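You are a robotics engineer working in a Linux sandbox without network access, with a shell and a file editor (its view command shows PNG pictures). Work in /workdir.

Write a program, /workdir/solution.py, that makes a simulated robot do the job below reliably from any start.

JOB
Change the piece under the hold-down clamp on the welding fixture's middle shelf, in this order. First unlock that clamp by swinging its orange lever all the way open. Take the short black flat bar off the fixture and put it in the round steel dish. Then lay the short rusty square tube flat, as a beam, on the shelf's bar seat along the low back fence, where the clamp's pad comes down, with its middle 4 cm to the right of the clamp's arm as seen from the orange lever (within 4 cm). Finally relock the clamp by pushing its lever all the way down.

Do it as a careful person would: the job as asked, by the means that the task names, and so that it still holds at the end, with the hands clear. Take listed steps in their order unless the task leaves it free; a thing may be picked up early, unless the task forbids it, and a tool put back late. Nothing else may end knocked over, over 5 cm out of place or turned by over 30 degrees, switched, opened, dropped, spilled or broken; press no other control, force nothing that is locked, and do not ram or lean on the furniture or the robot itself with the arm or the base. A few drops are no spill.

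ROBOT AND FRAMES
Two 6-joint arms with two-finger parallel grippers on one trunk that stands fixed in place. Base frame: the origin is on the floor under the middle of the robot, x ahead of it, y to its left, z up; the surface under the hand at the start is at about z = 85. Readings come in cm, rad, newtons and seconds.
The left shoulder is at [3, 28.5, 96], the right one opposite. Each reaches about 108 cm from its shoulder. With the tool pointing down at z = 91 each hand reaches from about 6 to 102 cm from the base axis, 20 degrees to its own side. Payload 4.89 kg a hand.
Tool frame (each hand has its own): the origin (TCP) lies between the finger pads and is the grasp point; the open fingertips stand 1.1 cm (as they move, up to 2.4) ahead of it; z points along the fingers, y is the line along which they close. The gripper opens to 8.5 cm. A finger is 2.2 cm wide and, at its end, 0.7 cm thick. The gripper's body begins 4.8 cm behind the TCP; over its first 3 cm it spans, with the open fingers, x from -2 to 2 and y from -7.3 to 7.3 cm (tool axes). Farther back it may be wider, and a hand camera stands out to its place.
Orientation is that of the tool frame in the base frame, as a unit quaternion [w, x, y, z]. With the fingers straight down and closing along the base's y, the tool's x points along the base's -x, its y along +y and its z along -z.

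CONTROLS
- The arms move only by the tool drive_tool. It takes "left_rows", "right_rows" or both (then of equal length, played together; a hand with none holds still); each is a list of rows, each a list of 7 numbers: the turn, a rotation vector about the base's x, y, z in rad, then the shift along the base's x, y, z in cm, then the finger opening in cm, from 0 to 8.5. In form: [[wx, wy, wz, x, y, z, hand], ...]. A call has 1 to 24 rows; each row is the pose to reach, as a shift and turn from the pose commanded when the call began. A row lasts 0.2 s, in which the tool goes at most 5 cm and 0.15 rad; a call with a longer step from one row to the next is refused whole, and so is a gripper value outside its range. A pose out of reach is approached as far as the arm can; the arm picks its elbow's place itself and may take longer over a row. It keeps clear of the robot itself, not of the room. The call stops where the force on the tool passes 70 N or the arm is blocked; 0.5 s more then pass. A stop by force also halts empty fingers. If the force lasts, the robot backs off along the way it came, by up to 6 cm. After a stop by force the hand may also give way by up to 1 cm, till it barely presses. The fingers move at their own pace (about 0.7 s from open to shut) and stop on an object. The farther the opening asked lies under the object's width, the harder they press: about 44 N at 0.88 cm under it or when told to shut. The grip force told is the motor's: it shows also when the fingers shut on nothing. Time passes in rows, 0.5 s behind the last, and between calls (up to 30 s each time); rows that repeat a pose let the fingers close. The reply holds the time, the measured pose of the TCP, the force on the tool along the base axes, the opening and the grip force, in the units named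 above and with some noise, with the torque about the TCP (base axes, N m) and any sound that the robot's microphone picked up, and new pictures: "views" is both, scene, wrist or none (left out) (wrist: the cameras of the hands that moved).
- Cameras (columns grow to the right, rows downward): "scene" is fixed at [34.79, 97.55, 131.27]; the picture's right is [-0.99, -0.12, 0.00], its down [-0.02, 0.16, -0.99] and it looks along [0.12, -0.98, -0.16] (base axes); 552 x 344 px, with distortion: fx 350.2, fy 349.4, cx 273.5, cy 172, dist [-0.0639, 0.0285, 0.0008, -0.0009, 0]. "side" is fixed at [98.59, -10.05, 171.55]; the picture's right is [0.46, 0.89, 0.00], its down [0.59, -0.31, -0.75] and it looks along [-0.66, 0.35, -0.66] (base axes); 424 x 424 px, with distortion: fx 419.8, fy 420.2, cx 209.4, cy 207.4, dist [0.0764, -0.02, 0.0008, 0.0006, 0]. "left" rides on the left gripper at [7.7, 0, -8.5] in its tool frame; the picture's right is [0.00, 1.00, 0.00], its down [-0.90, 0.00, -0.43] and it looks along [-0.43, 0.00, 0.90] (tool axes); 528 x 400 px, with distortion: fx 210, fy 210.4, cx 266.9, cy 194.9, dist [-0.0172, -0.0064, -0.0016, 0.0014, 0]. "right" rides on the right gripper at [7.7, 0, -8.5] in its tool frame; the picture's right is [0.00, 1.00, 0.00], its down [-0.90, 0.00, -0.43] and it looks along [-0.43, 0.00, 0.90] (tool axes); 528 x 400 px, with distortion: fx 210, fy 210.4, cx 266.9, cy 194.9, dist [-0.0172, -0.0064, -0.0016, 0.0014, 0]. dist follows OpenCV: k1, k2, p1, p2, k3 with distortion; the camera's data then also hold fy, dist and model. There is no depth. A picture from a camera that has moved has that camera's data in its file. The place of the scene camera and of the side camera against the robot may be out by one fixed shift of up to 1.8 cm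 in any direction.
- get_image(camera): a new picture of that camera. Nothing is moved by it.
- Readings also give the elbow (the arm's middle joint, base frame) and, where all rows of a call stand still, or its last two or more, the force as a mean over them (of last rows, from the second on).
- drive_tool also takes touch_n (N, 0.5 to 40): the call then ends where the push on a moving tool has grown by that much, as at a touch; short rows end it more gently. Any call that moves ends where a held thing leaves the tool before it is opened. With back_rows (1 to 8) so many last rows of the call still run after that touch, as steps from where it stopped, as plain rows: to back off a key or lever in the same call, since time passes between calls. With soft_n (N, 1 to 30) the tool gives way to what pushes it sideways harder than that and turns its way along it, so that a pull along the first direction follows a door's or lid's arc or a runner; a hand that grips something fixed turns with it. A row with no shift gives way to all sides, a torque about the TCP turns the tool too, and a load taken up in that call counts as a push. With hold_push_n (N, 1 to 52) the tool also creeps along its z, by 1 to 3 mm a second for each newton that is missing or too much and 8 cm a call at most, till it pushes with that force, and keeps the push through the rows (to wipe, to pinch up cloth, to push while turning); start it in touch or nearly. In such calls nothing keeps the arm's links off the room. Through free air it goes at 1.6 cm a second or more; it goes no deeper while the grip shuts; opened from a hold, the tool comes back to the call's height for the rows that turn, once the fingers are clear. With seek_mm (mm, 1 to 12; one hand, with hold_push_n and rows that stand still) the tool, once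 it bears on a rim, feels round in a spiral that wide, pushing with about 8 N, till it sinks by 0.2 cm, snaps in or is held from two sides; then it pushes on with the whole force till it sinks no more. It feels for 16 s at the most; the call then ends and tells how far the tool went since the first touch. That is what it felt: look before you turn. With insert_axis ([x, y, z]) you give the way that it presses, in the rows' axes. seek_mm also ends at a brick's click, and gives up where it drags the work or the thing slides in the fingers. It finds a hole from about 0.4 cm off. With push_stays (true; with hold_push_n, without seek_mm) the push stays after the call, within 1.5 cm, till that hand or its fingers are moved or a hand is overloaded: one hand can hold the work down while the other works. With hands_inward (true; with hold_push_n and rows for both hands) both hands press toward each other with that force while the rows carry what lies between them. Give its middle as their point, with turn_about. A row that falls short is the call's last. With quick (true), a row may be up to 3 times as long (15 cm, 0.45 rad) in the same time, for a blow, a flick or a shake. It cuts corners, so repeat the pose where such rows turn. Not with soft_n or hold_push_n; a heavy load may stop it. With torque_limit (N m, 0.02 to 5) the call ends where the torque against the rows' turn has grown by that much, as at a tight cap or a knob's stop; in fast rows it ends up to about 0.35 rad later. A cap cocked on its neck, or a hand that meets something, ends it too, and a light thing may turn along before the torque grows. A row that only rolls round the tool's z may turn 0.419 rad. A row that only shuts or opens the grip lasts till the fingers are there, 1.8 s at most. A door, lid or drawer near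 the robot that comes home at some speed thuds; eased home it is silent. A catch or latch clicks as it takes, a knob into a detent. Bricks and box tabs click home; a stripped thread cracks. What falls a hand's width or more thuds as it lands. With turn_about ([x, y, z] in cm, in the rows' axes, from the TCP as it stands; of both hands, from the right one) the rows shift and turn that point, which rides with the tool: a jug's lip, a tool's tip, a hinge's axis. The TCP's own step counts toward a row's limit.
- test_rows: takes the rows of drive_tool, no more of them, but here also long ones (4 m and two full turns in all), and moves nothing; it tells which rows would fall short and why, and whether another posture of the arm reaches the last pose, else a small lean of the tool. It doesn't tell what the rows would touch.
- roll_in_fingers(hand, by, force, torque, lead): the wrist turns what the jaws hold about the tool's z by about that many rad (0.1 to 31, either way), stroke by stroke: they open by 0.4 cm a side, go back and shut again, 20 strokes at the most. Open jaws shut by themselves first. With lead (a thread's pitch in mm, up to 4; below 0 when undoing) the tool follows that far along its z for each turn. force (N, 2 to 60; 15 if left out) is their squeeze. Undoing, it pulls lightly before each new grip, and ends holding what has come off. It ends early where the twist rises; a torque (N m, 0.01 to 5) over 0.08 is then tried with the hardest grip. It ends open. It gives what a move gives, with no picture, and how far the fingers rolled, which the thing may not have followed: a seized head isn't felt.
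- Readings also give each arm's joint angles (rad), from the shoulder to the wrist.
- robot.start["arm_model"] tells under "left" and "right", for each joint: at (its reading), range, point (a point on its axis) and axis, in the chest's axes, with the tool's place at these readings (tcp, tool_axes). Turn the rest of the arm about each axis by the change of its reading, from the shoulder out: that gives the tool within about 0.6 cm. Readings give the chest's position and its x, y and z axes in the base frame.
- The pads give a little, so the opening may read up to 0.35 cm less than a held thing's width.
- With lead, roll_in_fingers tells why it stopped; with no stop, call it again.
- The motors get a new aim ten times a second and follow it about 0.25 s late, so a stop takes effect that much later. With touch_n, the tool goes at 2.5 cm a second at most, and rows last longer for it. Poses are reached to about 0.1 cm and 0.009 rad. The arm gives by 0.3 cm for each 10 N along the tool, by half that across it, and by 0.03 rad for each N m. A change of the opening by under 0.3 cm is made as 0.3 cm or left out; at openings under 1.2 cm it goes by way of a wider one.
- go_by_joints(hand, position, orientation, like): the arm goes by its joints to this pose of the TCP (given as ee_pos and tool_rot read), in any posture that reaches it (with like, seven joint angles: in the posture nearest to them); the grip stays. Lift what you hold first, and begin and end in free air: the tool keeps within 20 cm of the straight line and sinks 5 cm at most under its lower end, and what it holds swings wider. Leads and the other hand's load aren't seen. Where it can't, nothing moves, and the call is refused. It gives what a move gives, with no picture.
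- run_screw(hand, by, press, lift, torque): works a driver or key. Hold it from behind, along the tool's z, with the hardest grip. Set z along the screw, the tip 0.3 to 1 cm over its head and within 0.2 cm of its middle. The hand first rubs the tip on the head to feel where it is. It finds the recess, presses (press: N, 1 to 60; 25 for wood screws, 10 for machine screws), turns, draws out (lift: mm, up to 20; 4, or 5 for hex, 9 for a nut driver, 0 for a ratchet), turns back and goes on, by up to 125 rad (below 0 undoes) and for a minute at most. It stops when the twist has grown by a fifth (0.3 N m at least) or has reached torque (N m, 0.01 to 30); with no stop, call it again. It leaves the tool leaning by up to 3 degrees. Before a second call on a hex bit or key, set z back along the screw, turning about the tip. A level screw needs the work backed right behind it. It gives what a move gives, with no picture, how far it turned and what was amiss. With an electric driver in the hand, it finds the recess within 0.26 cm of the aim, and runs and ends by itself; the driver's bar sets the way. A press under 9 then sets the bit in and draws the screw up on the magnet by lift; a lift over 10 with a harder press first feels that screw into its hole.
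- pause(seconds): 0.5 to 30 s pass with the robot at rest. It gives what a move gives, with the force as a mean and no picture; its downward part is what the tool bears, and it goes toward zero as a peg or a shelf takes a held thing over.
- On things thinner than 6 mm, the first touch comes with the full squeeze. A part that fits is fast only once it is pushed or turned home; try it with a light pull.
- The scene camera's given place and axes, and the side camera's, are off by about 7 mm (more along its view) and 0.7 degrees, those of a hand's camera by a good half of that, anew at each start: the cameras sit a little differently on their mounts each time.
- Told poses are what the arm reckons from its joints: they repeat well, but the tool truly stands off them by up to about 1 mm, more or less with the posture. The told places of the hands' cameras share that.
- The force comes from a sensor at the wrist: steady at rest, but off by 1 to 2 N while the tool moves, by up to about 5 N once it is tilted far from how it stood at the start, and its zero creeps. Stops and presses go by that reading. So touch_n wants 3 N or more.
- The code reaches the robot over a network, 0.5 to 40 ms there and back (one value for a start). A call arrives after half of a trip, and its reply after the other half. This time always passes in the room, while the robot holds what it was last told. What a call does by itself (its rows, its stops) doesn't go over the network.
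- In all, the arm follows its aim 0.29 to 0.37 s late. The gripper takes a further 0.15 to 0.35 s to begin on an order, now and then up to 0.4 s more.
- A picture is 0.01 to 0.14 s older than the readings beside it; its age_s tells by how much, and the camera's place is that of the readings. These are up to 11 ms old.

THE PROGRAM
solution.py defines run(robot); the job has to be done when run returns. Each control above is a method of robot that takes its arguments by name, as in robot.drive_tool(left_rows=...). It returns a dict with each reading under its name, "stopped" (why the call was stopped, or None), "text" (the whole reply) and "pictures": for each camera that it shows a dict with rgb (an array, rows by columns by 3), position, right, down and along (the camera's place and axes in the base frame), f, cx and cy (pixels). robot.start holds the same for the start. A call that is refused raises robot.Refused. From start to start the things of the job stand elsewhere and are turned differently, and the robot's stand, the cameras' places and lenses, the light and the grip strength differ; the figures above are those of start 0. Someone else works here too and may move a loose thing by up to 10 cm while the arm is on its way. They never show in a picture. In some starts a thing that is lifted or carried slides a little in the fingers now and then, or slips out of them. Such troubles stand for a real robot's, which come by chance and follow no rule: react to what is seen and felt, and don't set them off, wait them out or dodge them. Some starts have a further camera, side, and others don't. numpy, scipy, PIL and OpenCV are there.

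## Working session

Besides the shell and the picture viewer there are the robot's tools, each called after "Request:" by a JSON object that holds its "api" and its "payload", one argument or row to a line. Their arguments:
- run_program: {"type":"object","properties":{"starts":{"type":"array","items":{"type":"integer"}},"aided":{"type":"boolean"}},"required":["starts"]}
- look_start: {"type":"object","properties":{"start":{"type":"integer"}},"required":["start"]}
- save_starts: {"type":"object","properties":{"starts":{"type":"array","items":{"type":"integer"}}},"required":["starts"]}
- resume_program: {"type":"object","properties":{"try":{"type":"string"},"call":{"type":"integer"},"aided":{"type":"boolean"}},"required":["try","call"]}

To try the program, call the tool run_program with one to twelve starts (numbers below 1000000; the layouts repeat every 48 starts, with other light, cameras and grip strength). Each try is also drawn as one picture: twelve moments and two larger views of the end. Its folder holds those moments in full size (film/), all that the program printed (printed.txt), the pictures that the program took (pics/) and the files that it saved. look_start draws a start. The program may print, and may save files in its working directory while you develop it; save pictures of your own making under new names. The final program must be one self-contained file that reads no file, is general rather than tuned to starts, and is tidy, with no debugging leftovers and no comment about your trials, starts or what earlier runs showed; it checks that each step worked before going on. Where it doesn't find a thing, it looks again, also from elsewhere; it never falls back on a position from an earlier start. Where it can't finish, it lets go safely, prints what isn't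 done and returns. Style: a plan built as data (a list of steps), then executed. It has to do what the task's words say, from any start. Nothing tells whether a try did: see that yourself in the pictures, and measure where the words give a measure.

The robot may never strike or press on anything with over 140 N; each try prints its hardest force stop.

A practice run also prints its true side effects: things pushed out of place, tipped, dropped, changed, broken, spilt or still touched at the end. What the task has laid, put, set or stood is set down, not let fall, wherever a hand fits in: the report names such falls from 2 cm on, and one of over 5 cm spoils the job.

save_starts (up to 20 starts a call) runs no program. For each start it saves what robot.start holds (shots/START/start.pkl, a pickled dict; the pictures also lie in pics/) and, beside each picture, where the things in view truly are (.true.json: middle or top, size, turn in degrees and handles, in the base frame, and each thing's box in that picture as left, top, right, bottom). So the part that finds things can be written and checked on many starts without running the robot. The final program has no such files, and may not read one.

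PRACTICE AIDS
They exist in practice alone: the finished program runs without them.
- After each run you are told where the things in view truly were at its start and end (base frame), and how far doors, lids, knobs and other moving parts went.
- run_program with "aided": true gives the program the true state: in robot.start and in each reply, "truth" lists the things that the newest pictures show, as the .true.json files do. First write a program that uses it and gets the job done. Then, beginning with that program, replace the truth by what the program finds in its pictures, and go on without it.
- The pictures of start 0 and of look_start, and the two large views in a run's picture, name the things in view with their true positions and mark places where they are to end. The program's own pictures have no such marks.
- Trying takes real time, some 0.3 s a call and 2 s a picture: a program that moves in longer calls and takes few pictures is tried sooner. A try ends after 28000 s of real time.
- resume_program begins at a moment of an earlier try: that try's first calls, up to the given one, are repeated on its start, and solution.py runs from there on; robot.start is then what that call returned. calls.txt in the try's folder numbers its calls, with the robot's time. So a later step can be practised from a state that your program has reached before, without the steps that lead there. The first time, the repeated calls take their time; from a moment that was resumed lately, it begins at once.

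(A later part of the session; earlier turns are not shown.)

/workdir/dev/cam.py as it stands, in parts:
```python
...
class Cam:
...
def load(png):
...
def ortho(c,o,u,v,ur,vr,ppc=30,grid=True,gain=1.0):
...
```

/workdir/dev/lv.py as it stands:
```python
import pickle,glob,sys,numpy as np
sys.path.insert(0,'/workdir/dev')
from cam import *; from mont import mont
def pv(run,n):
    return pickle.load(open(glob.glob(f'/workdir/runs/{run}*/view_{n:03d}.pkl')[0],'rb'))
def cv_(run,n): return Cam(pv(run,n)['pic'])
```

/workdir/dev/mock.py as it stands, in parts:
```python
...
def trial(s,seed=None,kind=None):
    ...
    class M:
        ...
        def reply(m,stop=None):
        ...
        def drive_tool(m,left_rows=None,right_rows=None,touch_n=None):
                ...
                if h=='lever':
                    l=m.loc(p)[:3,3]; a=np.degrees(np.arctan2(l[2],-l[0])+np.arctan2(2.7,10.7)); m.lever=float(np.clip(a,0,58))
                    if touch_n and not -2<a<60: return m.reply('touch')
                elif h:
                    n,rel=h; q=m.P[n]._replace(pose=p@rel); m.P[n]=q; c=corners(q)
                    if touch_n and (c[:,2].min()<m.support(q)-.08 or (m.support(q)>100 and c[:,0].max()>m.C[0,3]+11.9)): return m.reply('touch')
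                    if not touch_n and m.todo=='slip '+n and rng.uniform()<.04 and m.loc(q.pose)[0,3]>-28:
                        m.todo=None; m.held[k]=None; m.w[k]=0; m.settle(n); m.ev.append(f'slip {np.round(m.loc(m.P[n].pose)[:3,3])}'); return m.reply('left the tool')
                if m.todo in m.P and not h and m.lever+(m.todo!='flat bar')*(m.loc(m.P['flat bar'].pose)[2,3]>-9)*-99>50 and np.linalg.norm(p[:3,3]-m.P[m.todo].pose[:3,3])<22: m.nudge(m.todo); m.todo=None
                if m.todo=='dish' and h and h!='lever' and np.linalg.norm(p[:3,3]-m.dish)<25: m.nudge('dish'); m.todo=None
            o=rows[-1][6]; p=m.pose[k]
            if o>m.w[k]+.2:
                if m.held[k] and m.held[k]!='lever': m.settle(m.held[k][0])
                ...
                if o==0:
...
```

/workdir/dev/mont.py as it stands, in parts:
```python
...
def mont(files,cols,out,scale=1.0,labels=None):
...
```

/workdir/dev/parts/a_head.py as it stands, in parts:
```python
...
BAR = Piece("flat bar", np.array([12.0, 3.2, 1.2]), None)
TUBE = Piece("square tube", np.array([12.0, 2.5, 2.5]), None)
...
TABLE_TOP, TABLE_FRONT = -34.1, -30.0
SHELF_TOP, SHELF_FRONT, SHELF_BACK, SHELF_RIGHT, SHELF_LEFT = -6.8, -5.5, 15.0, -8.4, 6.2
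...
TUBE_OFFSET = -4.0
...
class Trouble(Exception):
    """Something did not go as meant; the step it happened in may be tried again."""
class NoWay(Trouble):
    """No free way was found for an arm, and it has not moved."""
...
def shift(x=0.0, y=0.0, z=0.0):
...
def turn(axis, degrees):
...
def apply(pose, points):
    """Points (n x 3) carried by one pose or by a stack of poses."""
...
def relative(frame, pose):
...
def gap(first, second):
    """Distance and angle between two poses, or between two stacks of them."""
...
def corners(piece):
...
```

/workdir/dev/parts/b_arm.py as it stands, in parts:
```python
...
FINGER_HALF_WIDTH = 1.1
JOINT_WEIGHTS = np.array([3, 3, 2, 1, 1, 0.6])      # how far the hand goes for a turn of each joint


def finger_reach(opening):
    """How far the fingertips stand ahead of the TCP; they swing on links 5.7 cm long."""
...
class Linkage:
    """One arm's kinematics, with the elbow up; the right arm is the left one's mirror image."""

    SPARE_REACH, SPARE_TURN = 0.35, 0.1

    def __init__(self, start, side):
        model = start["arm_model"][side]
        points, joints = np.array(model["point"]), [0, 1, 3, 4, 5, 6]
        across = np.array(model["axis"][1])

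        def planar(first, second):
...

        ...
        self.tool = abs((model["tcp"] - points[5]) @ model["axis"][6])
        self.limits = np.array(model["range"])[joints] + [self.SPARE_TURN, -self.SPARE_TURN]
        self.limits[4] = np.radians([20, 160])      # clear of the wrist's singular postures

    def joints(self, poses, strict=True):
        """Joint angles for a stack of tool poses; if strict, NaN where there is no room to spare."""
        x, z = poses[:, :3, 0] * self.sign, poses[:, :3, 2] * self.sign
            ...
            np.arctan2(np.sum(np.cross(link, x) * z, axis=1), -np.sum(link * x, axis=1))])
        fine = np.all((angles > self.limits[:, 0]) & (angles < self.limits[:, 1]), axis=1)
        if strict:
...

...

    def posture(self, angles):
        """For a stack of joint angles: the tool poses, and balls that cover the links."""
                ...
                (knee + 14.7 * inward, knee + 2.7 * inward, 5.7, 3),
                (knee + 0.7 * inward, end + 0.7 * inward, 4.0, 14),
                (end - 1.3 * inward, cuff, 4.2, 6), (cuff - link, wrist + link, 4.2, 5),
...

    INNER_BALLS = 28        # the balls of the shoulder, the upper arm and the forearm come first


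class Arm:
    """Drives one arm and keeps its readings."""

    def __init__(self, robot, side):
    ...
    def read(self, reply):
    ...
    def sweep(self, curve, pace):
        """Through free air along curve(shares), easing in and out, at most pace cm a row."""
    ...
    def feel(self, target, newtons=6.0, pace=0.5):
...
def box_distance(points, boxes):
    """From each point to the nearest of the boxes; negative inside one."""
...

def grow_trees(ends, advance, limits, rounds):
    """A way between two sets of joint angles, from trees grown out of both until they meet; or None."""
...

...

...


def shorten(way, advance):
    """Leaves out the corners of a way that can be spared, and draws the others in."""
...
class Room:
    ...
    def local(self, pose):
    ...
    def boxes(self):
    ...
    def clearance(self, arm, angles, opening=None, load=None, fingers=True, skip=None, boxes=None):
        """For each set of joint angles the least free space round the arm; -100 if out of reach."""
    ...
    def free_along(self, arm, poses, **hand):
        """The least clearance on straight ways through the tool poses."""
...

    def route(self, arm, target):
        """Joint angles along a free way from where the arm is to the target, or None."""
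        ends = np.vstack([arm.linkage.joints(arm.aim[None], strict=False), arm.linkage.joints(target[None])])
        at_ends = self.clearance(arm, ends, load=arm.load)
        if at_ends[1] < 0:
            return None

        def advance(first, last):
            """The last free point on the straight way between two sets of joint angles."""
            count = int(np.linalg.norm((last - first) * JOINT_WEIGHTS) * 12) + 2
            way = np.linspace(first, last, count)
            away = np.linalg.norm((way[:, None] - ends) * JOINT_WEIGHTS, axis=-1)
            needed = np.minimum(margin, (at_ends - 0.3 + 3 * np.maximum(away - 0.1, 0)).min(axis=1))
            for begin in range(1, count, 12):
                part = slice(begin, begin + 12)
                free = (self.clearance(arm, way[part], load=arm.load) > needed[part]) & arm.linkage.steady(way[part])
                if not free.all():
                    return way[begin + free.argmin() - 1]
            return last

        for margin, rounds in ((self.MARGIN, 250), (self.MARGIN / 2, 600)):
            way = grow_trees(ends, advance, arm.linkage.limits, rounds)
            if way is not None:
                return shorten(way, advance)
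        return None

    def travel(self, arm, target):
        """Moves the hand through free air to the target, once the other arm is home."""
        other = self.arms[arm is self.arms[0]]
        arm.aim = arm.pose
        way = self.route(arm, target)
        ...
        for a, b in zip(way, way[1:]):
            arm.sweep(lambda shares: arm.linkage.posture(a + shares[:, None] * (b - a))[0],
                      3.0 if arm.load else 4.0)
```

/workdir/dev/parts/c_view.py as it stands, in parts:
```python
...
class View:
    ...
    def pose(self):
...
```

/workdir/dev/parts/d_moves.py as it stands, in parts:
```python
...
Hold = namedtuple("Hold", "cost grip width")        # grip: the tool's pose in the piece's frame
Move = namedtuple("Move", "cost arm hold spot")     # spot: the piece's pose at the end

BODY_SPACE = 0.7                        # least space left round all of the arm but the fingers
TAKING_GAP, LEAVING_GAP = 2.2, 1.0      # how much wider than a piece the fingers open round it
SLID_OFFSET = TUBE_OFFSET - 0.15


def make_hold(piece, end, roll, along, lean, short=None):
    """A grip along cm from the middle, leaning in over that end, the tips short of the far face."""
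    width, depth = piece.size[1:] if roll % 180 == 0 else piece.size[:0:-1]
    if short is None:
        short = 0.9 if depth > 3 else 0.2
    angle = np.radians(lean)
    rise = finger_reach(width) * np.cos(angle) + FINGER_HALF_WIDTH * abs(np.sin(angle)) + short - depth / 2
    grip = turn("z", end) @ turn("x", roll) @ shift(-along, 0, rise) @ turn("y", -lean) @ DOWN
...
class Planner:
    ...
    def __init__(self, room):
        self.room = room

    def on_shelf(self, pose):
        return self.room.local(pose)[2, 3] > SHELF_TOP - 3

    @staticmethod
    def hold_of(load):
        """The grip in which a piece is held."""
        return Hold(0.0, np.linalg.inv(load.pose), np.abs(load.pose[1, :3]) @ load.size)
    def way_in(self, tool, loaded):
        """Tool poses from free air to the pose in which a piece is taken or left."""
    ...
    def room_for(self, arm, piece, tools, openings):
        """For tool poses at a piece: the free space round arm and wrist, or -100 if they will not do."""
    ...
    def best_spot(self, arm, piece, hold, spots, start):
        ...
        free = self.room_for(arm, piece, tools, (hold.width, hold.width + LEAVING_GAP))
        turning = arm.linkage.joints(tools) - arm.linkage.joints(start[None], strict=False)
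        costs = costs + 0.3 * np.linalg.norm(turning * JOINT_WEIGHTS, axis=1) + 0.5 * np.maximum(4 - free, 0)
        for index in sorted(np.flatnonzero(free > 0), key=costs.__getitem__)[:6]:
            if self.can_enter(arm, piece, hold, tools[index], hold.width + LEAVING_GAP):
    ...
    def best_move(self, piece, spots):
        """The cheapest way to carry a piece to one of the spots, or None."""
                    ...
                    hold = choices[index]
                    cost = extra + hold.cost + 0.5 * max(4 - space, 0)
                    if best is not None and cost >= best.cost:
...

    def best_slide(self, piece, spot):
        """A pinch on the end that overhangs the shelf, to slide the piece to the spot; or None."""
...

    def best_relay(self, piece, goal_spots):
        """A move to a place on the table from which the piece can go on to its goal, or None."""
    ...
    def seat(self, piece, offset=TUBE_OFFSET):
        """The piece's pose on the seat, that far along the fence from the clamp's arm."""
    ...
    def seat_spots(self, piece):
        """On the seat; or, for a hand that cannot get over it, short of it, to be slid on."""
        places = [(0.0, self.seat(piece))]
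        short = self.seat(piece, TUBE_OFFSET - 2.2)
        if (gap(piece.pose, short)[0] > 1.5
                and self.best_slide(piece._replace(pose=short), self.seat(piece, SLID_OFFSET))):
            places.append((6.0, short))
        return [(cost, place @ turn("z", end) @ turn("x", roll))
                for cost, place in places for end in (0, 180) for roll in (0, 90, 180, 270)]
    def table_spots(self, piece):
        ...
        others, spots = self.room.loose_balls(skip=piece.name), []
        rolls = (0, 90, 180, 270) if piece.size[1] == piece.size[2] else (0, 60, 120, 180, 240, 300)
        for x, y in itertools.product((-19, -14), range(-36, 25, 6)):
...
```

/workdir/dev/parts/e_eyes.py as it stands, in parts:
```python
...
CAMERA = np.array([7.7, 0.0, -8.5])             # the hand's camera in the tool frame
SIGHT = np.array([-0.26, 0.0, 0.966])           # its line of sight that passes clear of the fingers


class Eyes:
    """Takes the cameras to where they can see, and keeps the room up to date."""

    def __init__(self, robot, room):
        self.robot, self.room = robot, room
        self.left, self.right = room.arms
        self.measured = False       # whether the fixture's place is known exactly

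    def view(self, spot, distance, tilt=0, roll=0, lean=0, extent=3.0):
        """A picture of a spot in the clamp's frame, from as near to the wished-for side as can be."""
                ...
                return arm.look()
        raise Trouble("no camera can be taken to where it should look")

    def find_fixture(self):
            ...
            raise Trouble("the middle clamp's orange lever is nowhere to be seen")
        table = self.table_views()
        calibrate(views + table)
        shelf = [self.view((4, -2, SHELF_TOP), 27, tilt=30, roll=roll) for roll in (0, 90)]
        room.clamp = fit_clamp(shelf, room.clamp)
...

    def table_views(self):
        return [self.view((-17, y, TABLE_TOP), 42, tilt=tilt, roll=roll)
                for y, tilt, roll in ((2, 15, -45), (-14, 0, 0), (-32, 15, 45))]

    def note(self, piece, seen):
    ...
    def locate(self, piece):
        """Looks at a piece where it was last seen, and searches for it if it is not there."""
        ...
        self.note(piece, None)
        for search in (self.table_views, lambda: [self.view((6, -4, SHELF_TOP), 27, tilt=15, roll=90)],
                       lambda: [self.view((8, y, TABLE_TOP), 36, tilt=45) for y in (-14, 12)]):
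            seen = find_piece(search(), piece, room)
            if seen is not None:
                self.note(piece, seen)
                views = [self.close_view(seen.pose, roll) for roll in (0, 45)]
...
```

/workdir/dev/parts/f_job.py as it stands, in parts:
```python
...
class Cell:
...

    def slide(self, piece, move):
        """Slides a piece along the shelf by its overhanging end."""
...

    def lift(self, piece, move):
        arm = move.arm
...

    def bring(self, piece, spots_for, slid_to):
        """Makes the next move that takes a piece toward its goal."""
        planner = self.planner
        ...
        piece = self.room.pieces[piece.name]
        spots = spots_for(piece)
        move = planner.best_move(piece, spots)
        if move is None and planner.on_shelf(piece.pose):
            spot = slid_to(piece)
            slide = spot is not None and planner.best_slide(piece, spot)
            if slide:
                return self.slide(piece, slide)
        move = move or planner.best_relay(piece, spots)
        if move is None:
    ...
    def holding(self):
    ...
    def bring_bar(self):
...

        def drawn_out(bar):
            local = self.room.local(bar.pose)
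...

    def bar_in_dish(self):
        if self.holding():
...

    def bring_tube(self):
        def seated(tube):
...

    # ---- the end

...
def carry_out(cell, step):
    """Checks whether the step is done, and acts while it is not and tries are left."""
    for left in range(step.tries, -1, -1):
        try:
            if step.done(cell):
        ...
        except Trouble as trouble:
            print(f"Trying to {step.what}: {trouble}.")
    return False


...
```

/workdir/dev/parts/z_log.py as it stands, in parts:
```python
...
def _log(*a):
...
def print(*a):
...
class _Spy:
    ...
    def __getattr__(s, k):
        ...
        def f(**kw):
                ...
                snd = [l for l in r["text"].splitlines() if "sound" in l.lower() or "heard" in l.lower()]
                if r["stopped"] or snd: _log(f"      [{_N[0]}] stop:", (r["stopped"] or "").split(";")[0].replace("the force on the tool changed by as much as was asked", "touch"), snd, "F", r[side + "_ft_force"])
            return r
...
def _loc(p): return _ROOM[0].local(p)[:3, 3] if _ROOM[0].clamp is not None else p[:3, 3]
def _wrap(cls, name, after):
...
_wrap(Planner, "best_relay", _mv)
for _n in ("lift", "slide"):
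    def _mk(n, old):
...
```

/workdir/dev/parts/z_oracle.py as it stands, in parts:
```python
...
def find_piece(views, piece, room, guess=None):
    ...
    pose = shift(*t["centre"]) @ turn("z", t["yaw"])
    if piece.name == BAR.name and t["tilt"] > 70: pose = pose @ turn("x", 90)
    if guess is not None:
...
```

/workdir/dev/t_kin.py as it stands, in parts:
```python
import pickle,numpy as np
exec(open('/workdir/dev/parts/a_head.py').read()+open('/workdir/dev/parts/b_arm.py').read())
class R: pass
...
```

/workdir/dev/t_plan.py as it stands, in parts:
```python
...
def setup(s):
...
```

View /workdir/runs/012_start29/film.png

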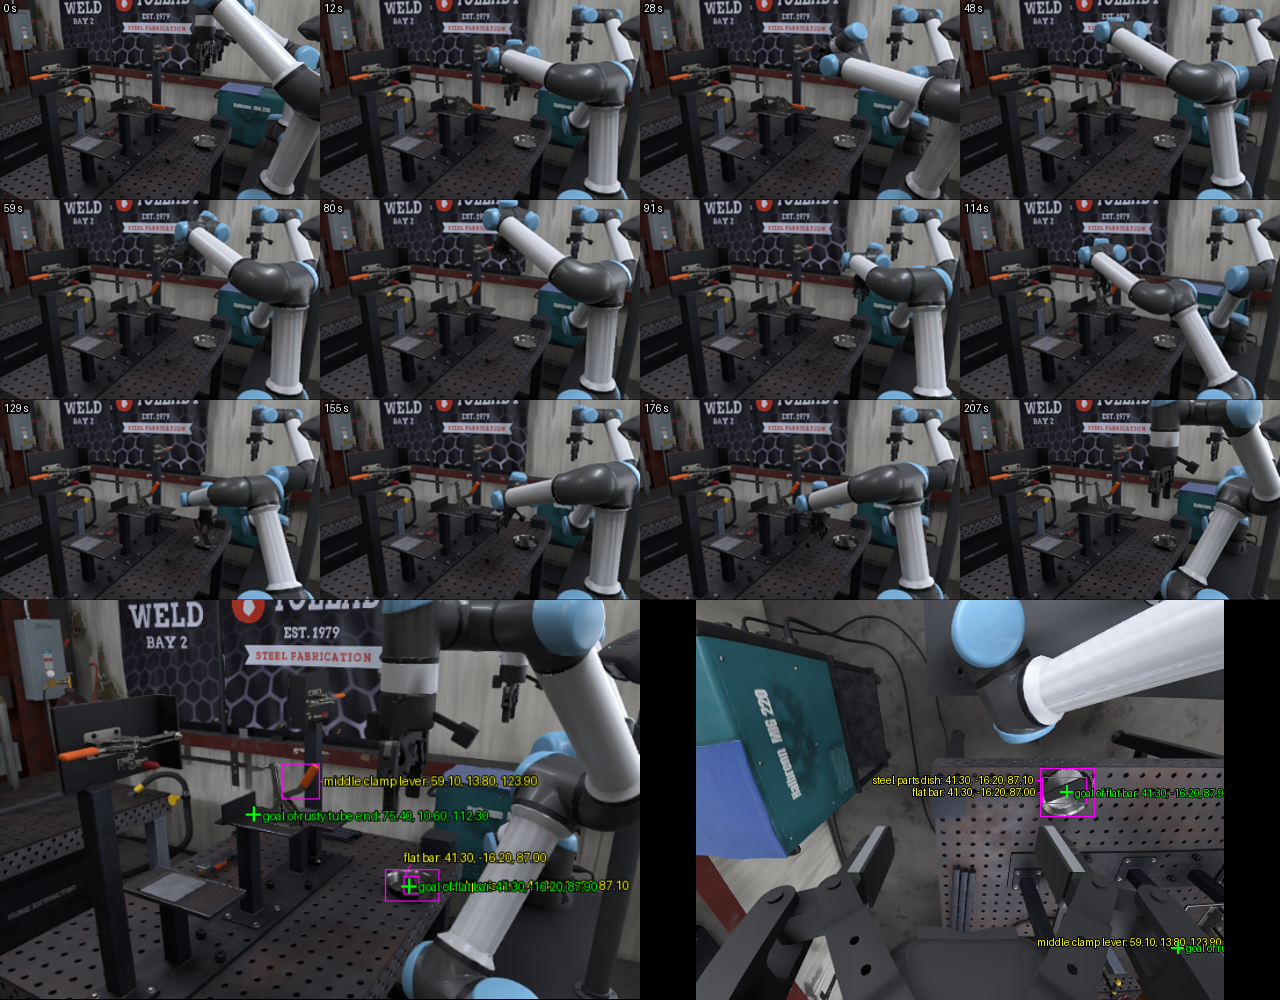

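```bash
cd /workdir; cat > /tmp/dbg.py <<'E'
import sys; sys.path.insert(0,'/workdir/dev')
from t_plan import *
np.set_printoptions(precision=1,suppress=True,linewidth=200)
room,P=setup(29); tube=room.pieces[TUBE.name]; room.pieces[BAR.name]=BAR._replace(pose=room.dish@shift(z=2.3))
m=P.best_move(tube,P.seat_spots(tube)); a=m.arm
a.aim=a.pose=P.way_in(tube.pose@m.hold.grip,True)[0]; a.load=tube._replace(pose=np.linalg.inv(m.hold.grip)); a.width=a.opening=2.5; del room.pieces[TUBE.name]
w=room.route(a,P.way_in(m.spot@m.hold.grip,True)[0])
for p,q in zip(w,w[1:]):
    print(room.local(a.linkage.posture(np.linspace(p,q,5))[0]@a.load.pose)[:,:3,3].tolist().__repr__()[:0], np.round(room.local(a.linkage.posture(np.linspace(p,q,5))[0]@a.load.pose)[:,:3,3]).tolist())
room,P=setup(3); tube=TUBE._replace(pose=P.seat(TUBE,-6.2)); room.pieces={TUBE.name:tube}
m=P.best_slide(tube,P.seat(TUBE,-4.15)); a=m.arm
q=a.linkage.joints((tube.pose@m.hold.grip)[None]); _,c,r=a.linkage.posture(q); l=apply(np.linalg.inv(room.clamp),c[0]); print(q)
for i in range(14,44):
    d=[box_distance(l[i],[b])-r[i] for b in room.boxes()]; print(i,l[i],r[i],np.argmin(d),round(float(min(d)),1))
E
python /tmp/dbg.py; ls runs/012_start3/film
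```

```text
 [[-14.0, -9.0, -24.0], [-20.0, -11.0, -22.0], [-26.0, -12.0, -19.0], [-33.0, -12.0, -16.0], [-40.0, -12.0, -11.0]]
 [[-40.0, -12.0, -11.0], [-31.0, -15.0, -10.0], [-22.0, -17.0, -8.0], [-13.0, -18.0, -4.0], [-4.0, -19.0, 1.0]]
 [[-4.0, -19.0, 1.0], [-1.0, -17.0, -0.0], [2.0, -15.0, -1.0], [5.0, -12.0, -2.0], [7.0, -10.0, -3.0]]
[[ 0.3  1.   0.9  3.5  1.4 -1.6]]
14 [-44.1 -45.6  -1. ] 4.0 16 28.3
15 [-41.4 -44.9  -2.1] 4.0 16 26.5
16 [-38.6 -44.1  -3.2] 4.0 16 24.9
17 [-35.9 -43.4  -4.4] 4.0 16 23.6
18 [-33.2 -42.7  -5.5] 4.0 16 22.5
19 [-30.5 -41.9  -6.6] 4.0 16 21.7
20 [-27.8 -41.2  -7.7] 4.0 16 21.3
21 [-25.1 -40.4  -8.8] 4.0 6 19.4
22 [-22.4 -39.7 -10. ] 4.0 6 16.4
23 [-19.7 -39.  -11.1] 4.0 6 13.5
24 [-17.  -38.2 -12.2] 4.0 6 10.5
25 [-14.3 -37.5 -13.3] 4.0 6 7.7
26 [-11.6 -36.8 -14.4] 4.0 6 4.9
27 [ -8.9 -36.  -15.6] 4.0 6 2.1
28 [ -8.4 -38.  -15.6] 4.2 6 2.7
29 [ -9.2 -35.1 -15.6] 4.2 6 1.8
30 [ -9.9 -32.3 -15.6] 4.2 6 2.1
31 [-10.7 -29.5 -15.6] 4.2 6 2.9
32 [-11.5 -26.6 -15.6] 4.2 6 3.7
33 [-12.3 -23.8 -15.6] 4.2 6 4.5
34 [-12.3 -23.8 -16.6] 4.2 6 4.5
35 [-12.3 -23.8 -13.6] 4.2 6 4.5
36 [-12.3 -23.8 -10.6] 4.2 6 5.1
37 [-12.3 -23.8  -7.6] 4.2 6 6.6
38 [-12.3 -23.8  -4.6] 4.2 6 8.6
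39 [-14.  -24.7  -5.6] 4.2 6 9.2
40 [-11.8 -23.6  -5.6] 4.2 6 7.6
41 [ -9.6 -22.4  -5.6] 4.2 6 6.2
42 [ -7.4 -21.3  -5.6] 4.2 6 5.0
43 [ -5.1 -20.2  -5.6] 4.2 6 4.4
00_0s.png
01_34s.png
02_97s.png
03_147s.png
04_213s.png
05_300s.png
06_477s.png
07_661s.png
08_817s.png
09_966s.png
10_1195s.png
11_1383s.png
```

```bash
cd /workdir; cat dev/cam.py dev/mont.py | head -70; grep -n "blocked" runs/012_start3/log.txt | head -3; awk 'NR>=135 && NR<=145' runs/012_start3/calls.txt; python - <<'E'
import sys; sys.path.insert(0,'/workdir/dev')
from summ import things
for s in (13,0):
    import json,glob
    for f in glob.glob(f'/workdir/shots/{s}/pics/*.true.json'):
        for t in json.load(open(f))['things']:
            if t['name'] in('welding fixture',): print(t)
E
```

```text
import numpy as np, cv2, json
class Cam:
    def __init__(s,d,rgb=None):
        s.pos=np.array(d['position'],float); s.A=np.array([d['right'],d['down'],d['along']],float)
        s.f=d['f']; s.fy=d.get('fy',d['f']); s.cx=d['cx']; s.cy=d['cy']; s.dist=np.array(d.get('dist',[0]*5),float)
        s.rgb=rgb if rgb is not None else d['rgb']
    def proj(s,P):
        q=(np.asarray(P,float)-s.pos)@s.A.T; z=np.maximum(q[...,2],1e-3); x=q[...,0]/z; y=q[...,1]/z
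        k1,k2,p1,p2,k3=s.dist; r2=np.minimum(x*x+y*y,4); g=1+r2*(k1+r2*(k2+r2*k3))
        return np.stack([s.f*(x*g+2*p1*x*y+p2*(r2+2*x*x))+s.cx,s.fy*(y*g+p1*(r2+2*y*y)+2*p2*x*y)+s.cy],-1)
    def ray(s,uv):
        uv=np.asarray(uv,float); K=np.array([[s.f,0,s.cx],[0,s.fy,s.cy],[0,0,1]])
        n=cv2.undistortPoints(uv.reshape(-1,1,2),K,s.dist).reshape(uv.shape)
        d=np.concatenate([n,np.ones(n.shape[:-1]+(1,))],-1)@s.A
        return d/np.linalg.norm(d,axis=-1,keepdims=True)
    def plane(s,uv,val,ax=2):
        d=s.ray(uv); return s.pos+d*((val-s.pos[ax])/d[...,ax])[...,None]
def load(png):
    return Cam(json.load(open(png[:-4]+'.json')),cv2.imread(png)[...,::-1].copy())
def ortho(c,o,u,v,ur,vr,ppc=30,grid=True,gain=1.0):
    us=np.arange(ur[0],ur[1],1/ppc); vs=np.arange(vr[0],vr[1],1/ppc)
    P=np.array(o,float)+us[None,:,None]*np.array(u,float)+vs[:,None,None]*np.array(v,float)
    uv=c.proj(P).astype(np.float32); im=cv2.remap(c.rgb,uv[...,0],uv[...,1],cv2.INTER_CUBIC)[...,::-1]
    im=(255*(im/255.)**(1/gain)).astype(np.uint8).copy()
    if grid:
        for a in range(int(np.ceil(ur[0])),int(ur[1])+1):
            for b in range(int(np.ceil(vr[0])),int(vr[1])+1):
                cv2.circle(im,(int(round((a-ur[0])*ppc)),int(round((b-vr[0])*ppc))),1 if (a%5 or b%5) else 3,(0,255,0),-1)
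        for a in range(int(np.ceil(ur[0])),int(ur[1])+1,2): cv2.putText(im,str(a),(int((a-ur[0])*ppc)-6,30),0,0.4,(0,255,255))
        for b in range(int(np.ceil(vr[0])),int(vr[1])+1,2): cv2.putText(im,str(b),(0,int((b-vr[0])*ppc)+4),0,0.4,(0,255,255))
    return im
import cv2,numpy as np,sys
def mont(files,cols,out,scale=1.0,labels=None):
    ims=[cv2.imread(f) if isinstance(f,str) else f for f in files]
    h=max(i.shape[0] for i in ims);w=max(i.shape[1] for i in ims)
    rows=(len(ims)+cols-1)//cols
    M=np.zeros((rows*h,cols*w,3),np.uint8)
    for k,i in enumerate(ims):
        i=i.copy()
        if labels: cv2.putText(i,str(labels[k]),(4,16),cv2.FONT_HERSHEY_SIMPLEX,0.55,(0,255,255),1,cv2.LINE_AA)
        M[(k//cols)*h:(k//cols)*h+i.shape[0],(k%cols)*w:(k%cols)*w+i.shape[1]]=i
    if scale!=1: M=cv2.resize(M,None,fx=scale,fy=scale,interpolation=cv2.INTER_AREA if scale<1 else cv2.INTER_CUBIC)
    cv2.imwrite(out,M)
if __name__=='__main__':
    cam=sys.argv[1]; ss=[int(x) for x in sys.argv[3:]]
    mont([f'/workdir/shots/{s}/pics/000_{cam}.png' for s in ss],3,sys.argv[2],1.0,ss)
119:      [141] stop: stopped in row 5 (right hand): the arm was blocked (forearm on something outside) [] F [-7.8, 5.5, 0.1]
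132:      [160] stop: stopped in row 5 (right hand): the arm was blocked (forearm on something outside) [] F [-6.2, 5.8, -0.4]
145:      [179] stop: stopped in row 4 (right hand): the arm was blocked (forearm on something outside) [] F [-6.6, 7.5, -0.6]
135 375.5 s drive_tool
136 379.0 s drive_tool
137 382.9 s drive_tool
138 386.5 s drive_tool
139 388.7 s drive_tool
140 390.0 s drive_tool
141 391.4 s drive_tool
142 392.9 s drive_tool
143 394.2 s drive_tool
144 397.9 s drive_tool
145 407.5 s drive_tool
```

```bash
cd /workdir; cat > /tmp/dbg.py <<'E'
import sys; sys.path.insert(0,'/workdir/dev')
from lv import *; import glob,os
exec(open('/workdir/dev/parts/a_head.py').read())
fs=sorted(glob.glob('/workdir/runs/012_start3/view_*.pkl')); print([os.path.basename(f) for f in fs][:14])
C=np.array([84.9,13.8,119.1]); ims=[]
for f in [fs[3],fs[4],fs[5],fs[6]]:
    c=Cam(pickle.load(open(f,'rb'))['pic'])
    ims.append(ortho(c,C+[0,0,-14.3],[0,-1,0],[-1,0,0],(10,44),(-26,12),ppc=14,gain=1.5))
mont(ims,4,'/workdir/dev/m1.png')
E
python /tmp/dbg.py
```

```text
['view_001.pkl', 'view_002.pkl', 'view_007.pkl', 'view_009.pkl', 'view_011.pkl', 'view_013.pkl', 'view_015.pkl', 'view_027.pkl', 'view_029.pkl', 'view_051.pkl', 'view_063.pkl', 'view_074.pkl', 'view_077.pkl', 'view_087.pkl']
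```

View /workdir/dev/m1.png

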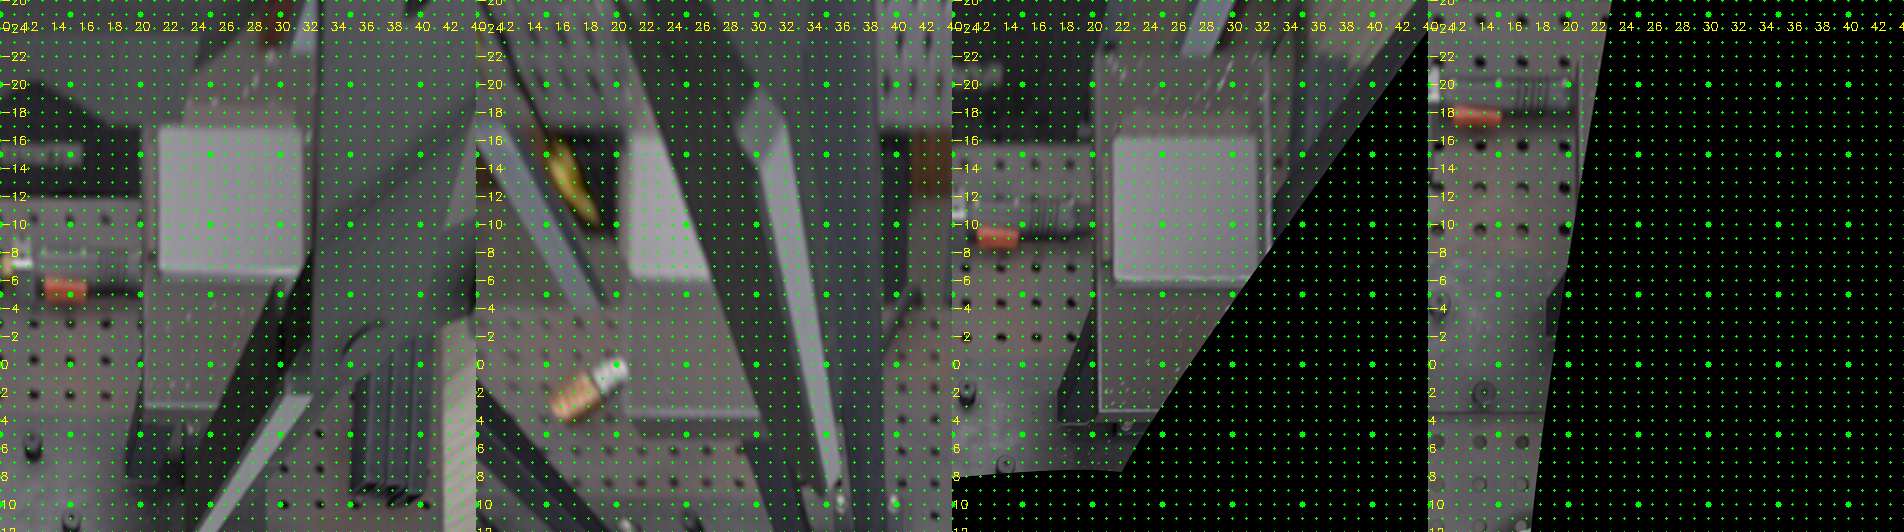

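```bash
cd /workdir; python - <<'E'
p='dev/parts/b_arm.py'; s=open(p).read()
s=s.replace('''JOINT_WEIGHTS = np.array([3, 3, 2, 1, 1, 0.6])      # how far the hand goes for a turn of each joint
''','''STANCE_WEIGHTS = np.array([1, 1, 1, 20, 20, 10])    # the way in cm for a unit step of each part of a stance
''')
s=s.replace('''    """One arm's kinematics, with the elbow up; the right arm is the left one's mirror image."""

    SPARE_REACH, SPARE_TURN = 0.35, 0.1
''','''    """One arm's kinematics, with the elbow up; the right arm is the left one's mirror image.

    A stance is the TCP's x, y and z with the wrist's pitch, bend and roll.  Between two stances
    the TCP goes straight and the wrist stays within its range.
    """

    SPARE_REACH, SPARE_TURN = 0.35, 0.1
    INNER_BALLS = 28        # the balls of the shoulder, the upper arm and the forearm come first
''')
s=s.replace('''
    INNER_BALLS = 28        # the balls of the shoulder, the upper arm and the forearm come first


class Arm''','''

class Arm''')
s=s.replace('''        self.limits = np.array(model["range"])[joints] + [self.SPARE_TURN, -self.SPARE_TURN]
        self.limits[4] = np.radians([20, 160])      # clear of the wrist's singular postures

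    def joints(self, poses, strict=True):
        """Joint angles for a stack of tool poses; if strict, NaN where there is no room to spare."""''','''        self.limits = np.array(model["range"])[joints]
        self.limits[4] = np.radians([14, 166])      # clear of the wrist's singular postures

    def joints(self, poses, spare=1.0):
        """Joint angles for a stack of tool poses; NaN where they leave less than that much to spare."""''')
a=s.index("        fine = np.all((angles > self.limits"); b=s.index("    def posture(self, angles):")
s=s[:a]+'''        left = np.minimum(angles - self.limits[:, 0], self.limits[:, 1] - angles).min(axis=1) / self.SPARE_TURN
        left = np.minimum(left, (self.upper + self.fore - span) / self.SPARE_REACH)
        angles[~(np.minimum(left, (out + self.link * np.cos(pitch)) / 12) > spare)] = np.nan
        return angles

    def stances(self, poses):
        angles = self.joints(poses, -np.inf)
        return np.column_stack([poses[:, :3, 3], angles[:, 3] - angles[:, 1] - angles[:, 2], angles[:, 4:]])

    def poses(self, stances):
        x, y, _ = ((stances[:, :3] - self.base) * self.sign).T
        aside = (self.offset + self.tool * np.cos(stances[:, 4])) / np.hypot(x, y)
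        swing = np.arctan2(y, x) + np.arcsin(np.clip(aside, -1, 1))
        poses = self.posture(np.column_stack([-swing, 0 * x, 0 * x, stances[:, 3:]]))[0]
        poses[:, :3, 3] = stances[:, :3]
        return poses

'''+s[b:]
s=s.replace("(knee + 0.7 * inward, end + 0.7 * inward, 4.0, 14),","(knee + 0.7 * inward, end + 0.7 * inward, 5.7, 14),")
a=s.index("def grow_trees("); b=s.index("def shorten(")
s=s[:a]+'''def grow_trees(ends, advance, lowest, rounds):
    """A way between two stances, from trees grown out of both until they meet; or None."""
    random = np.random.default_rng(0)
    trees = [[[end]] for end in ends]       # each tree is a list of the ways from its root

    def grow(tree, aim):
        way = tree[np.linalg.norm((np.array([way[-1] for way in tree]) - aim) * STANCE_WEIGHTS, axis=1).argmin()]
        end = advance(way[-1], aim)
        if not np.allclose(end, way[-1]):
            way = way + [end]
            tree.append(way)
        return way

    for count in range(rounds):
        side = count % 2
        aim = ends[0] + random.uniform(size=2).repeat(3) * (ends[1] - ends[0])
        aim += random.normal(size=6) * min(5 + count / 10, 14) / STANCE_WEIGHTS
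        aim[0] = max(aim[0], lowest)
        first = grow(trees[side], aim if count else ends[1])
        second = grow(trees[1 - side], first[-1])
        if np.allclose(first[-1], second[-1]):
            return (first + second[-2::-1])[::-1 if side else 1]
    return None


'''+s[b:]
a=s.index("    def route(self, arm, target):"); b=s.index("    def travel(self, arm, target):")
s=s[:a]+'''    def route(self, arm, target):
        """The stances of a free way from where the arm is to the target, or None.

        A piece is carried no nearer to the table's edge than it is at either end of its way.
        """
        linkage, poses = arm.linkage, np.array([arm.aim, target])
        ends = linkage.stances(poses)
        at_ends = self.clearance(arm, linkage.joints(poses, -np.inf), load=arm.load)

        def advance(first, last):
            """The last free stance on the straight way between two."""
            way = np.linspace(first, last, int(np.linalg.norm((last - first) * STANCE_WEIGHTS) / 2.5) + 2)[1:]
            away = np.linalg.norm((way[:, None] - ends) * STANCE_WEIGHTS, axis=-1)
            needed = np.minimum(margin, (at_ends - 0.3 + 0.1 * np.maximum(away - 3, 0)).min(axis=1))
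            angles = linkage.joints(linkage.poses(way), spare=0.3)
            for begin in range(0, len(way), 10):
                free = self.clearance(arm, angles[begin:begin + 10], load=arm.load) > needed[begin:begin + 10]
                if not free.all():
                    return np.vstack([first, way])[begin + free.argmin()]
            return last

        if not at_ends[1] > 0:
            return None
        for margin, back, rounds in ((self.MARGIN, 0, 200), (self.MARGIN / 2, 0, 200), (self.MARGIN / 2, 15, 600)):
            way = grow_trees(ends, advance, ends[:, 0].min() - back if arm.load else 0, rounds)
            if way is not None:
                return shorten(way, advance)
        return None

'''+s[b:]
s=s.replace('''            arm.sweep(lambda shares: arm.linkage.posture(a + shares[:, None] * (b - a))[0],
                      3.0 if arm.load else 4.0)''','''            arm.sweep(lambda shares: arm.linkage.poses(a + shares[:, None] * (b - a)), 3.0 if arm.load else 4.0)''')
open(p,'w').write(s)

p='dev/parts/d_moves.py'; s=open(p).read()
s=s.replace('''Move = namedtuple("Move", "cost arm hold spot")     # spot: the piece's pose at the end
''','''Move = namedtuple("Move", "cost arm hold spot")     # spot: the piece's pose at the end
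Push = namedtuple("Push", "arm way")                # way: above, behind the piece, pushed, backed off, above
''')
s=s.replace("SLID_OFFSET = TUBE_OFFSET - 0.15\n","")
s=s.replace('''def make_hold(piece, end, roll, along, lean, short=None):
    """A grip along cm from the middle, leaning in over that end, the tips short of the far face."""
    width, depth = piece.size[1:] if roll % 180 == 0 else piece.size[:0:-1]
    if short is None:
        short = 0.9 if depth > 3 else 0.2
    angle = np.radians(lean)
''','''def make_hold(piece, end, roll, along, lean):
    """A grip along cm from the middle, leaning in over that end, the tips short of the far face."""
    width, depth = piece.size[1:] if roll % 180 == 0 else piece.size[:0:-1]
    angle, short = np.radians(lean), 0.9 if depth > 3 else 0.2
''')
s=s.replace('''        self.room = room

    def on_shelf''','''        self.room = room
        self.random = np.random.default_rng(0)
        self.doubt = 0.0        # grows with each failure, so that the same move is not tried for ever

    def whim(self, count=None):
        return self.random.uniform(0, self.doubt, count)

    def on_shelf''')
s=s.replace('''        turning = arm.linkage.joints(tools) - arm.linkage.joints(start[None], strict=False)
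        costs = costs + 0.3 * np.linalg.norm(turning * JOINT_WEIGHTS, axis=1) + 0.5 * np.maximum(4 - free, 0)
''','''        way = np.linalg.norm((arm.linkage.stances(tools) - arm.linkage.stances(start[None])) * STANCE_WEIGHTS, axis=1)
        costs = costs + 0.02 * way + 0.5 * np.maximum(4 - free, 0) + self.whim(len(costs))
''')
s=s.replace("cost = extra + hold.cost + 0.5 * max(4 - space, 0)","cost = extra + hold.cost + 0.5 * max(4 - space, 0) + self.whim()")
a=s.index("    def best_slide("); b=s.index("    def best_relay(")
s=s[:a]+'''    def best_push(self, piece, distance):
        """A way for the shut fingers to push a piece by its end, that far to the left; or None."""
        onward = piece.pose[:3, 0] * np.sign(piece.pose[1, 0] * distance)
        end = piece.pose[:3, 3] - onward * piece.size[0] / 2
        low = corners(piece)[:, 2].min()
        frame = (shift(*end[:2], low + 0.75 * (end[2] - low))
                 @ turn("z", np.degrees(np.arctan2(onward[1], onward[0]))))
        tips = list(itertools.product((-FINGER_HALF_WIDTH, FINGER_HALF_WIDTH), (-0.7, 0.7), [finger_reach(0)]))
        costs, ways = [], []
        for yaw, dip, roll in itertools.product(range(-80, 81, 10), range(0, 76, 15), (0, 90, 180, 270)):
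            tool = turn("z", yaw) @ turn("y", 90 + dip) @ turn("z", roll)
            points = apply(tool, tips)
            lead = np.average(points, axis=0, weights=np.exp(points[:, 0] / 0.15))
            tool = shift(-points[:, 0].max(), -lead[1], -points[:, 2].min()) @ tool
            ways.append([frame @ shift(x) @ tool @ shift(z=-back) for x, back in (
                (-2, 6), (-2, 0), (abs(distance), 0), (abs(distance) - 1.2, 0), (abs(distance) - 1.2, 6))])
            costs.append(0.01 * abs(yaw) + 0.5 * (lead[2] - points[:, 2].min()))
        ways, ranked = np.array(ways), []
        for arm, extra in zip(self.room.arms, (0.0, 3.0)):
            free = np.min([self.room_for(arm, piece, ways[:, step], [0.0]) for step in range(5)], axis=0)
            ranked += [(extra + costs[index] - min(free[index], 3) + self.whim(), index, arm)
                       for index in np.flatnonzero(free > 0)]
        for _, index, arm in sorted(ranked, key=lambda entry: entry[0]):
            if self.room.free_along(arm, list(ways[index]), opening=0.0, skip=piece.name) > 0.1:
                return Push(arm, ways[index])
        return None

'''+s[b:]
s=s.replace('''        """On the seat; or, for a hand that cannot get over it, short of it, to be slid on."""
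        places = [(0.0, self.seat(piece))]
        short = self.seat(piece, TUBE_OFFSET - 2.2)
        if (gap(piece.pose, short)[0] > 1.5
                and self.best_slide(piece._replace(pose=short), self.seat(piece, SLID_OFFSET))):
            places.append((6.0, short))
''','''        """On the seat; or, for a hand that cannot get over it, short of it, to be pushed on."""
        places = [(0.0, self.seat(piece)), (6.0, self.seat(piece, TUBE_OFFSET - 2.2))]
''')
s=s.replace("else (0, 60, 120, 180, 240, 300)","else (0, 45, 135, 180, 225, 315)")
open(p,'w').write(s)

p='dev/parts/f_job.py'; s=open(p).read()
a=s.index("    def slide(self, piece, move):"); b=s.index("    def lift(self, piece, move):")
s=s[:a]+'''    def push(self, piece, push):
        """Pushes a piece along the shelf with the shut fingers."""
        arm, (above, behind, pushed, backed_off, clear) = push
        arm.opening = 0.0
        self.room.travel(arm, above)
        if arm.feel(behind):
            arm.feel(above, 15.0)
            raise Trouble(f"the hand touched something on its way to the {piece.name}")
        arm.feel(pushed, 15.0, 0.3)
        self.eyes.note(piece, piece._replace(pose=shift(*(arm.pose - behind)[:3, 3] * (
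            1 - PUSH_RUN_UP / max(gap(arm.pose, behind)[0], PUSH_RUN_UP))) @ piece.pose))
        short = shift(*(arm.pose - pushed)[:3, 3])
        for pose in (backed_off, clear):
            arm.feel(short @ pose, 15.0)

'''+s[b:]
s=s.replace('''    def bring(self, piece, spots_for, slid_to):
        """Makes the next move that takes a piece toward its goal."""''','''    def bring(self, piece, spots_for, push_for):
        """Makes the next move that takes a piece toward its goal: a push, or a carry."""''')
a=s.index("        spots = spots_for(piece)\n"); b=s.index("        move = move or planner.best_relay")
s=s[:a]+'''        spots = spots_for(piece)
        move = planner.best_move(piece, spots)
        distance = push_for(piece, move) if planner.on_shelf(piece.pose) else 0.0
        push = abs(distance) > 0.5 and planner.best_push(piece, np.clip(distance, -6, 6))
        if push:
            return self.push(piece, push)
'''+s[b:]
a=s.index("        def drawn_out(bar):"); b=s.index("    def bar_in_dish(self):")
s=s[:a]+'''        def over_the_edge(bar, move):
            """A bar that no hand can get at is pushed until its end stands out over the shelf."""
            return 0.0 if move else min(SHELF_RIGHT + 1.8 - self.room.local(bar.pose)[1, 3], 0.0)

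        self.bring(BAR, self.planner.dish_spots, over_the_edge)

'''+s[b:]
a=s.index("    def bring_tube(self):"); b=s.index("    # ---- the end")
s=s[:a]+'''    def seat_error(self, tube):
        """How far the tube is from its place along the fence; None unless it lies flat along it."""
        error = relative(self.planner.seat(TUBE), tube.pose)
        return error[0, 3] if max(np.abs(error[1:3, 3])) < 0.6 and abs(error[0, 0]) > np.cos(np.radians(5)) else None

    def bring_tube(self):
        def along_the_fence(tube, move):
            error = self.seat_error(tube)
            if error is not None:
                return -error
            return 0.0 if move else min(SHELF_RIGHT + 1.8 - self.room.local(tube.pose)[1, 3], 0.0)

        self.bring(TUBE, self.planner.seat_spots, along_the_fence)

    def tube_seated(self):
        error = None if self.holding() else self.seat_error(self.eyes.locate(TUBE))
        return error is not None and abs(error) < 0.9

'''+s[b:]
s=s.replace('''    for left in range(step.tries, -1, -1):
        try:''','''    cell.planner.doubt = 0.0
    for left in range(step.tries, -1, -1):
        try:''')
s=s.replace('''            print(f"Trying to {step.what}: {trouble}.")
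''','''            print(f"Trying to {step.what}: {trouble}.")
            cell.planner.doubt += 0.4
''')
open(p,'w').write(s)
p='dev/parts/d_moves.py'; s=open(p).read()
s=s.replace("(-2, 6), (-2, 0), (abs","(-PUSH_RUN_UP, 6), (-PUSH_RUN_UP, 0), (abs").replace("open round it\n","open round it\nPUSH_RUN_UP = 2.0\n")
open(p,'w').write(s)

p='dev/parts/e_eyes.py'; s=open(p).read()
a=s.index("        for search in (self.table_views"); b=s.index("            if seen is not None:\n                self.note(piece, seen)")
s=s[:a]+'''        for search in SEARCHES:
            seen = find_piece(self.views(search), piece, room)
'''+s[b:]
s=s.replace('''    def table_views(self):
        return [self.view((-17, y, TABLE_TOP), 42, tilt=tilt, roll=roll)
                for y, tilt, roll in ((2, 15, -45), (-14, 0, 0), (-32, 15, 45))]
''','''    def views(self, sights):
        """Pictures from as many of the sights as can be reached."""
        views = []
        for sight in sights:
            with suppress(NoWay):
                views.append(self.view(*sight))
        return views
''')
s=s.replace("self.table_views()","self.views(TABLE_SIGHTS)")
s=s.replace('raise Trouble("no camera can','raise NoWay("no camera can')
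s=s.replace('''clear of the fingers

''','''clear of the fingers

# What to look at (in the clamp's frame), from how far, and the hand's tilt and roll for it.
TABLE_SIGHTS = [((-17, 2, TABLE_TOP), 42, 15, -45), ((-17, -14, TABLE_TOP), 42, 0, 0),
                ((-17, -32, TABLE_TOP), 42, 15, 45)]
SHELF_SIGHTS = [((4, -2, SHELF_TOP), 27, 30, 0), ((4, -2, SHELF_TOP), 27, 30, 90)]
PLATE_SIGHTS = [((5, -13, TABLE_TOP), 36, 45, 0), ((5, 12, TABLE_TOP), 36, 45, 0)]
SEARCHES = [TABLE_SIGHTS, SHELF_SIGHTS, PLATE_SIGHTS]

''',1)
s=s.replace("shelf = [self.view((4, -2, SHELF_TOP), 27, tilt=30, roll=roll) for roll in (0, 90)]","shelf = self.views(SHELF_SIGHTS)")
open(p,'w').write(s)

p='dev/parts/z_log.py'; s=open(p).read()
s=s.replace('for _n in ("lift", "slide"):','''def _pu(s, r, piece, d):
    _log("    PUSH", piece.name, _loc(piece.pose), round(d, 2), r and (r.arm.side, "z", r.way[0][:3, 2], "x", r.way[0][:3, 0]))
_wrap(Planner, "best_push", _pu)
def _ro(s, r, a, t):
    if r is not None and len(r) > 2: _log("    route", np.round(np.array(r)[:, :3] - (s.clamp[:3, 3] if s.clamp is not None else 0)).astype(int).tolist())
_wrap(Room, "route", _ro)
for _n in ("lift",):''')
s=s.replace('''snd, "F", r[side + "_ft_force"])''','''snd, "F", r[side + "_ft_force"], "at", _loc(shift(*r[side + "_ee_pos"])))''')
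open(p,'w').write(s)
p='dev/parts/z_oracle.py'; s=open(p).read()
s=s.replace('t["tilt"] > 70','70 < t["tilt"] < 110')
open(p,'w').write(s)
p='dev/mock.py'; s=open(p).read()
s=s.replace("strict=False","-np.inf")
s=s.replace('''                if m.todo in m.P and not h''','''                if not h and m.w[k]<.1 and touch_n:
                    for n,q in m.P.items():
                        l=apply(relative(q.pose,p),[(x,y,2.4) for x in(-1.1,1.1) for y in(-.7,.7)]); l=l[(abs(l[:,0])<6)&(abs(l[:,1:])<q.size[1:]/2+.9).all(1)]
                        if len(l):
                            x=l[abs(l[:,0]).argmin(),0]
                            if abs(x)<5: return m.reply('touch')
                            m.P[n]=q._replace(pose=q.pose@shift(x-6*np.sign(x)))
                if m.todo in m.P and not h''')
open(p,'w').write(s)
E
export OMP_NUM_THREADS=1 OPENBLAS_NUM_THREADS=1; time timeout 550 python dev/mock.py none 0 0 3 8 13 5 18 6 29 | cut -c1-250; grep -h "PUSH\|LIFT" /tmp/mock_{3,13,5,18}_0.txt | cut -c1-170
```

```text
ok   0 0 px55,19 None [] [] clock 205.2999999999975 calls 99 cpu 5.9
FAIL 3 0 px85,14 None [] ['13x no hand can take the flat bar where it lies.', '1x put the flat bar in the dish; lay the tube on the bar seat; relock the middle clamp; take the hands away.'] clock 96.60000000000069 calls 60 cpu 8.6
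FAIL 8 0 px50,24 None [] ['5x no camera can be taken to where it should look.', '3x there is no free way for the right arm.', '1x unlock the middle clamp; put the flat bar in the dish; lay the tube on the bar seat; relock the middle clamp; take the h
FAIL 13 0 px70,9 None ['short'] ['13x no hand can take the flat bar where it lies.', '1x put the flat bar in the dish; lay the tube on the bar seat; relock the middle clamp; take the hands away.'] clock 101.30000000000072 calls 63 cpu 12.6
FAIL 5 0 px75,14 None [] ['13x no hand can take the flat bar where it lies.', '1x put the flat bar in the dish; lay the tube on the bar seat; relock the middle clamp; take the hands away.'] clock 93.50000000000065 calls 59 cpu 10.4
FAIL 18 0 px80,29 None [] ['13x no hand can take the flat bar where it lies.', '1x put the flat bar in the dish; lay the tube on the bar seat; relock the middle clamp; take the hands away.'] clock 103.80000000000078 calls 62 cpu 10.1
FAIL 6 0 px80,19 None [] ['13x no hand can take the flat bar where it lies.', '1x put the flat bar in the dish; lay the tube on the bar seat; relock the middle clamp; take the hands away.'] clock 109.80000000000086 calls 62 cpu 12.4
ok   29 0 px65,14 None [] [] clock 192.39999999999804 calls 98 cpu 5.9
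    PUSH flat bar [ 9.1 -3.8 -6.2] -2.8 ('left', 'z', array([ 0.48, -0.84, -0.26]), 'x', array([ 0.13, -0.22,  0.97]))
    PUSH flat bar [ 9.1 -3.8 -6.2] -2.8 ('left', 'z', array([ 0.48, -0.84, -0.26]), 'x', array([ 0.13, -0.22,  0.97]))
    PUSH flat bar [ 9.1 -3.8 -6.2] -2.8 ('left', 'z', array([ 0.48, -0.84, -0.26]), 'x', array([ 0.13, -0.22,  0.97]))
    PUSH flat bar [ 9.1 -3.8 -6.2] -2.8 ('left', 'z', array([ 0.43, -0.75, -0.5 ]), 'x', array([ 0.87,  0.5 , -0.  ]))
real	0m38.057s
user	1m7.430s
sys	0m1.522s
```

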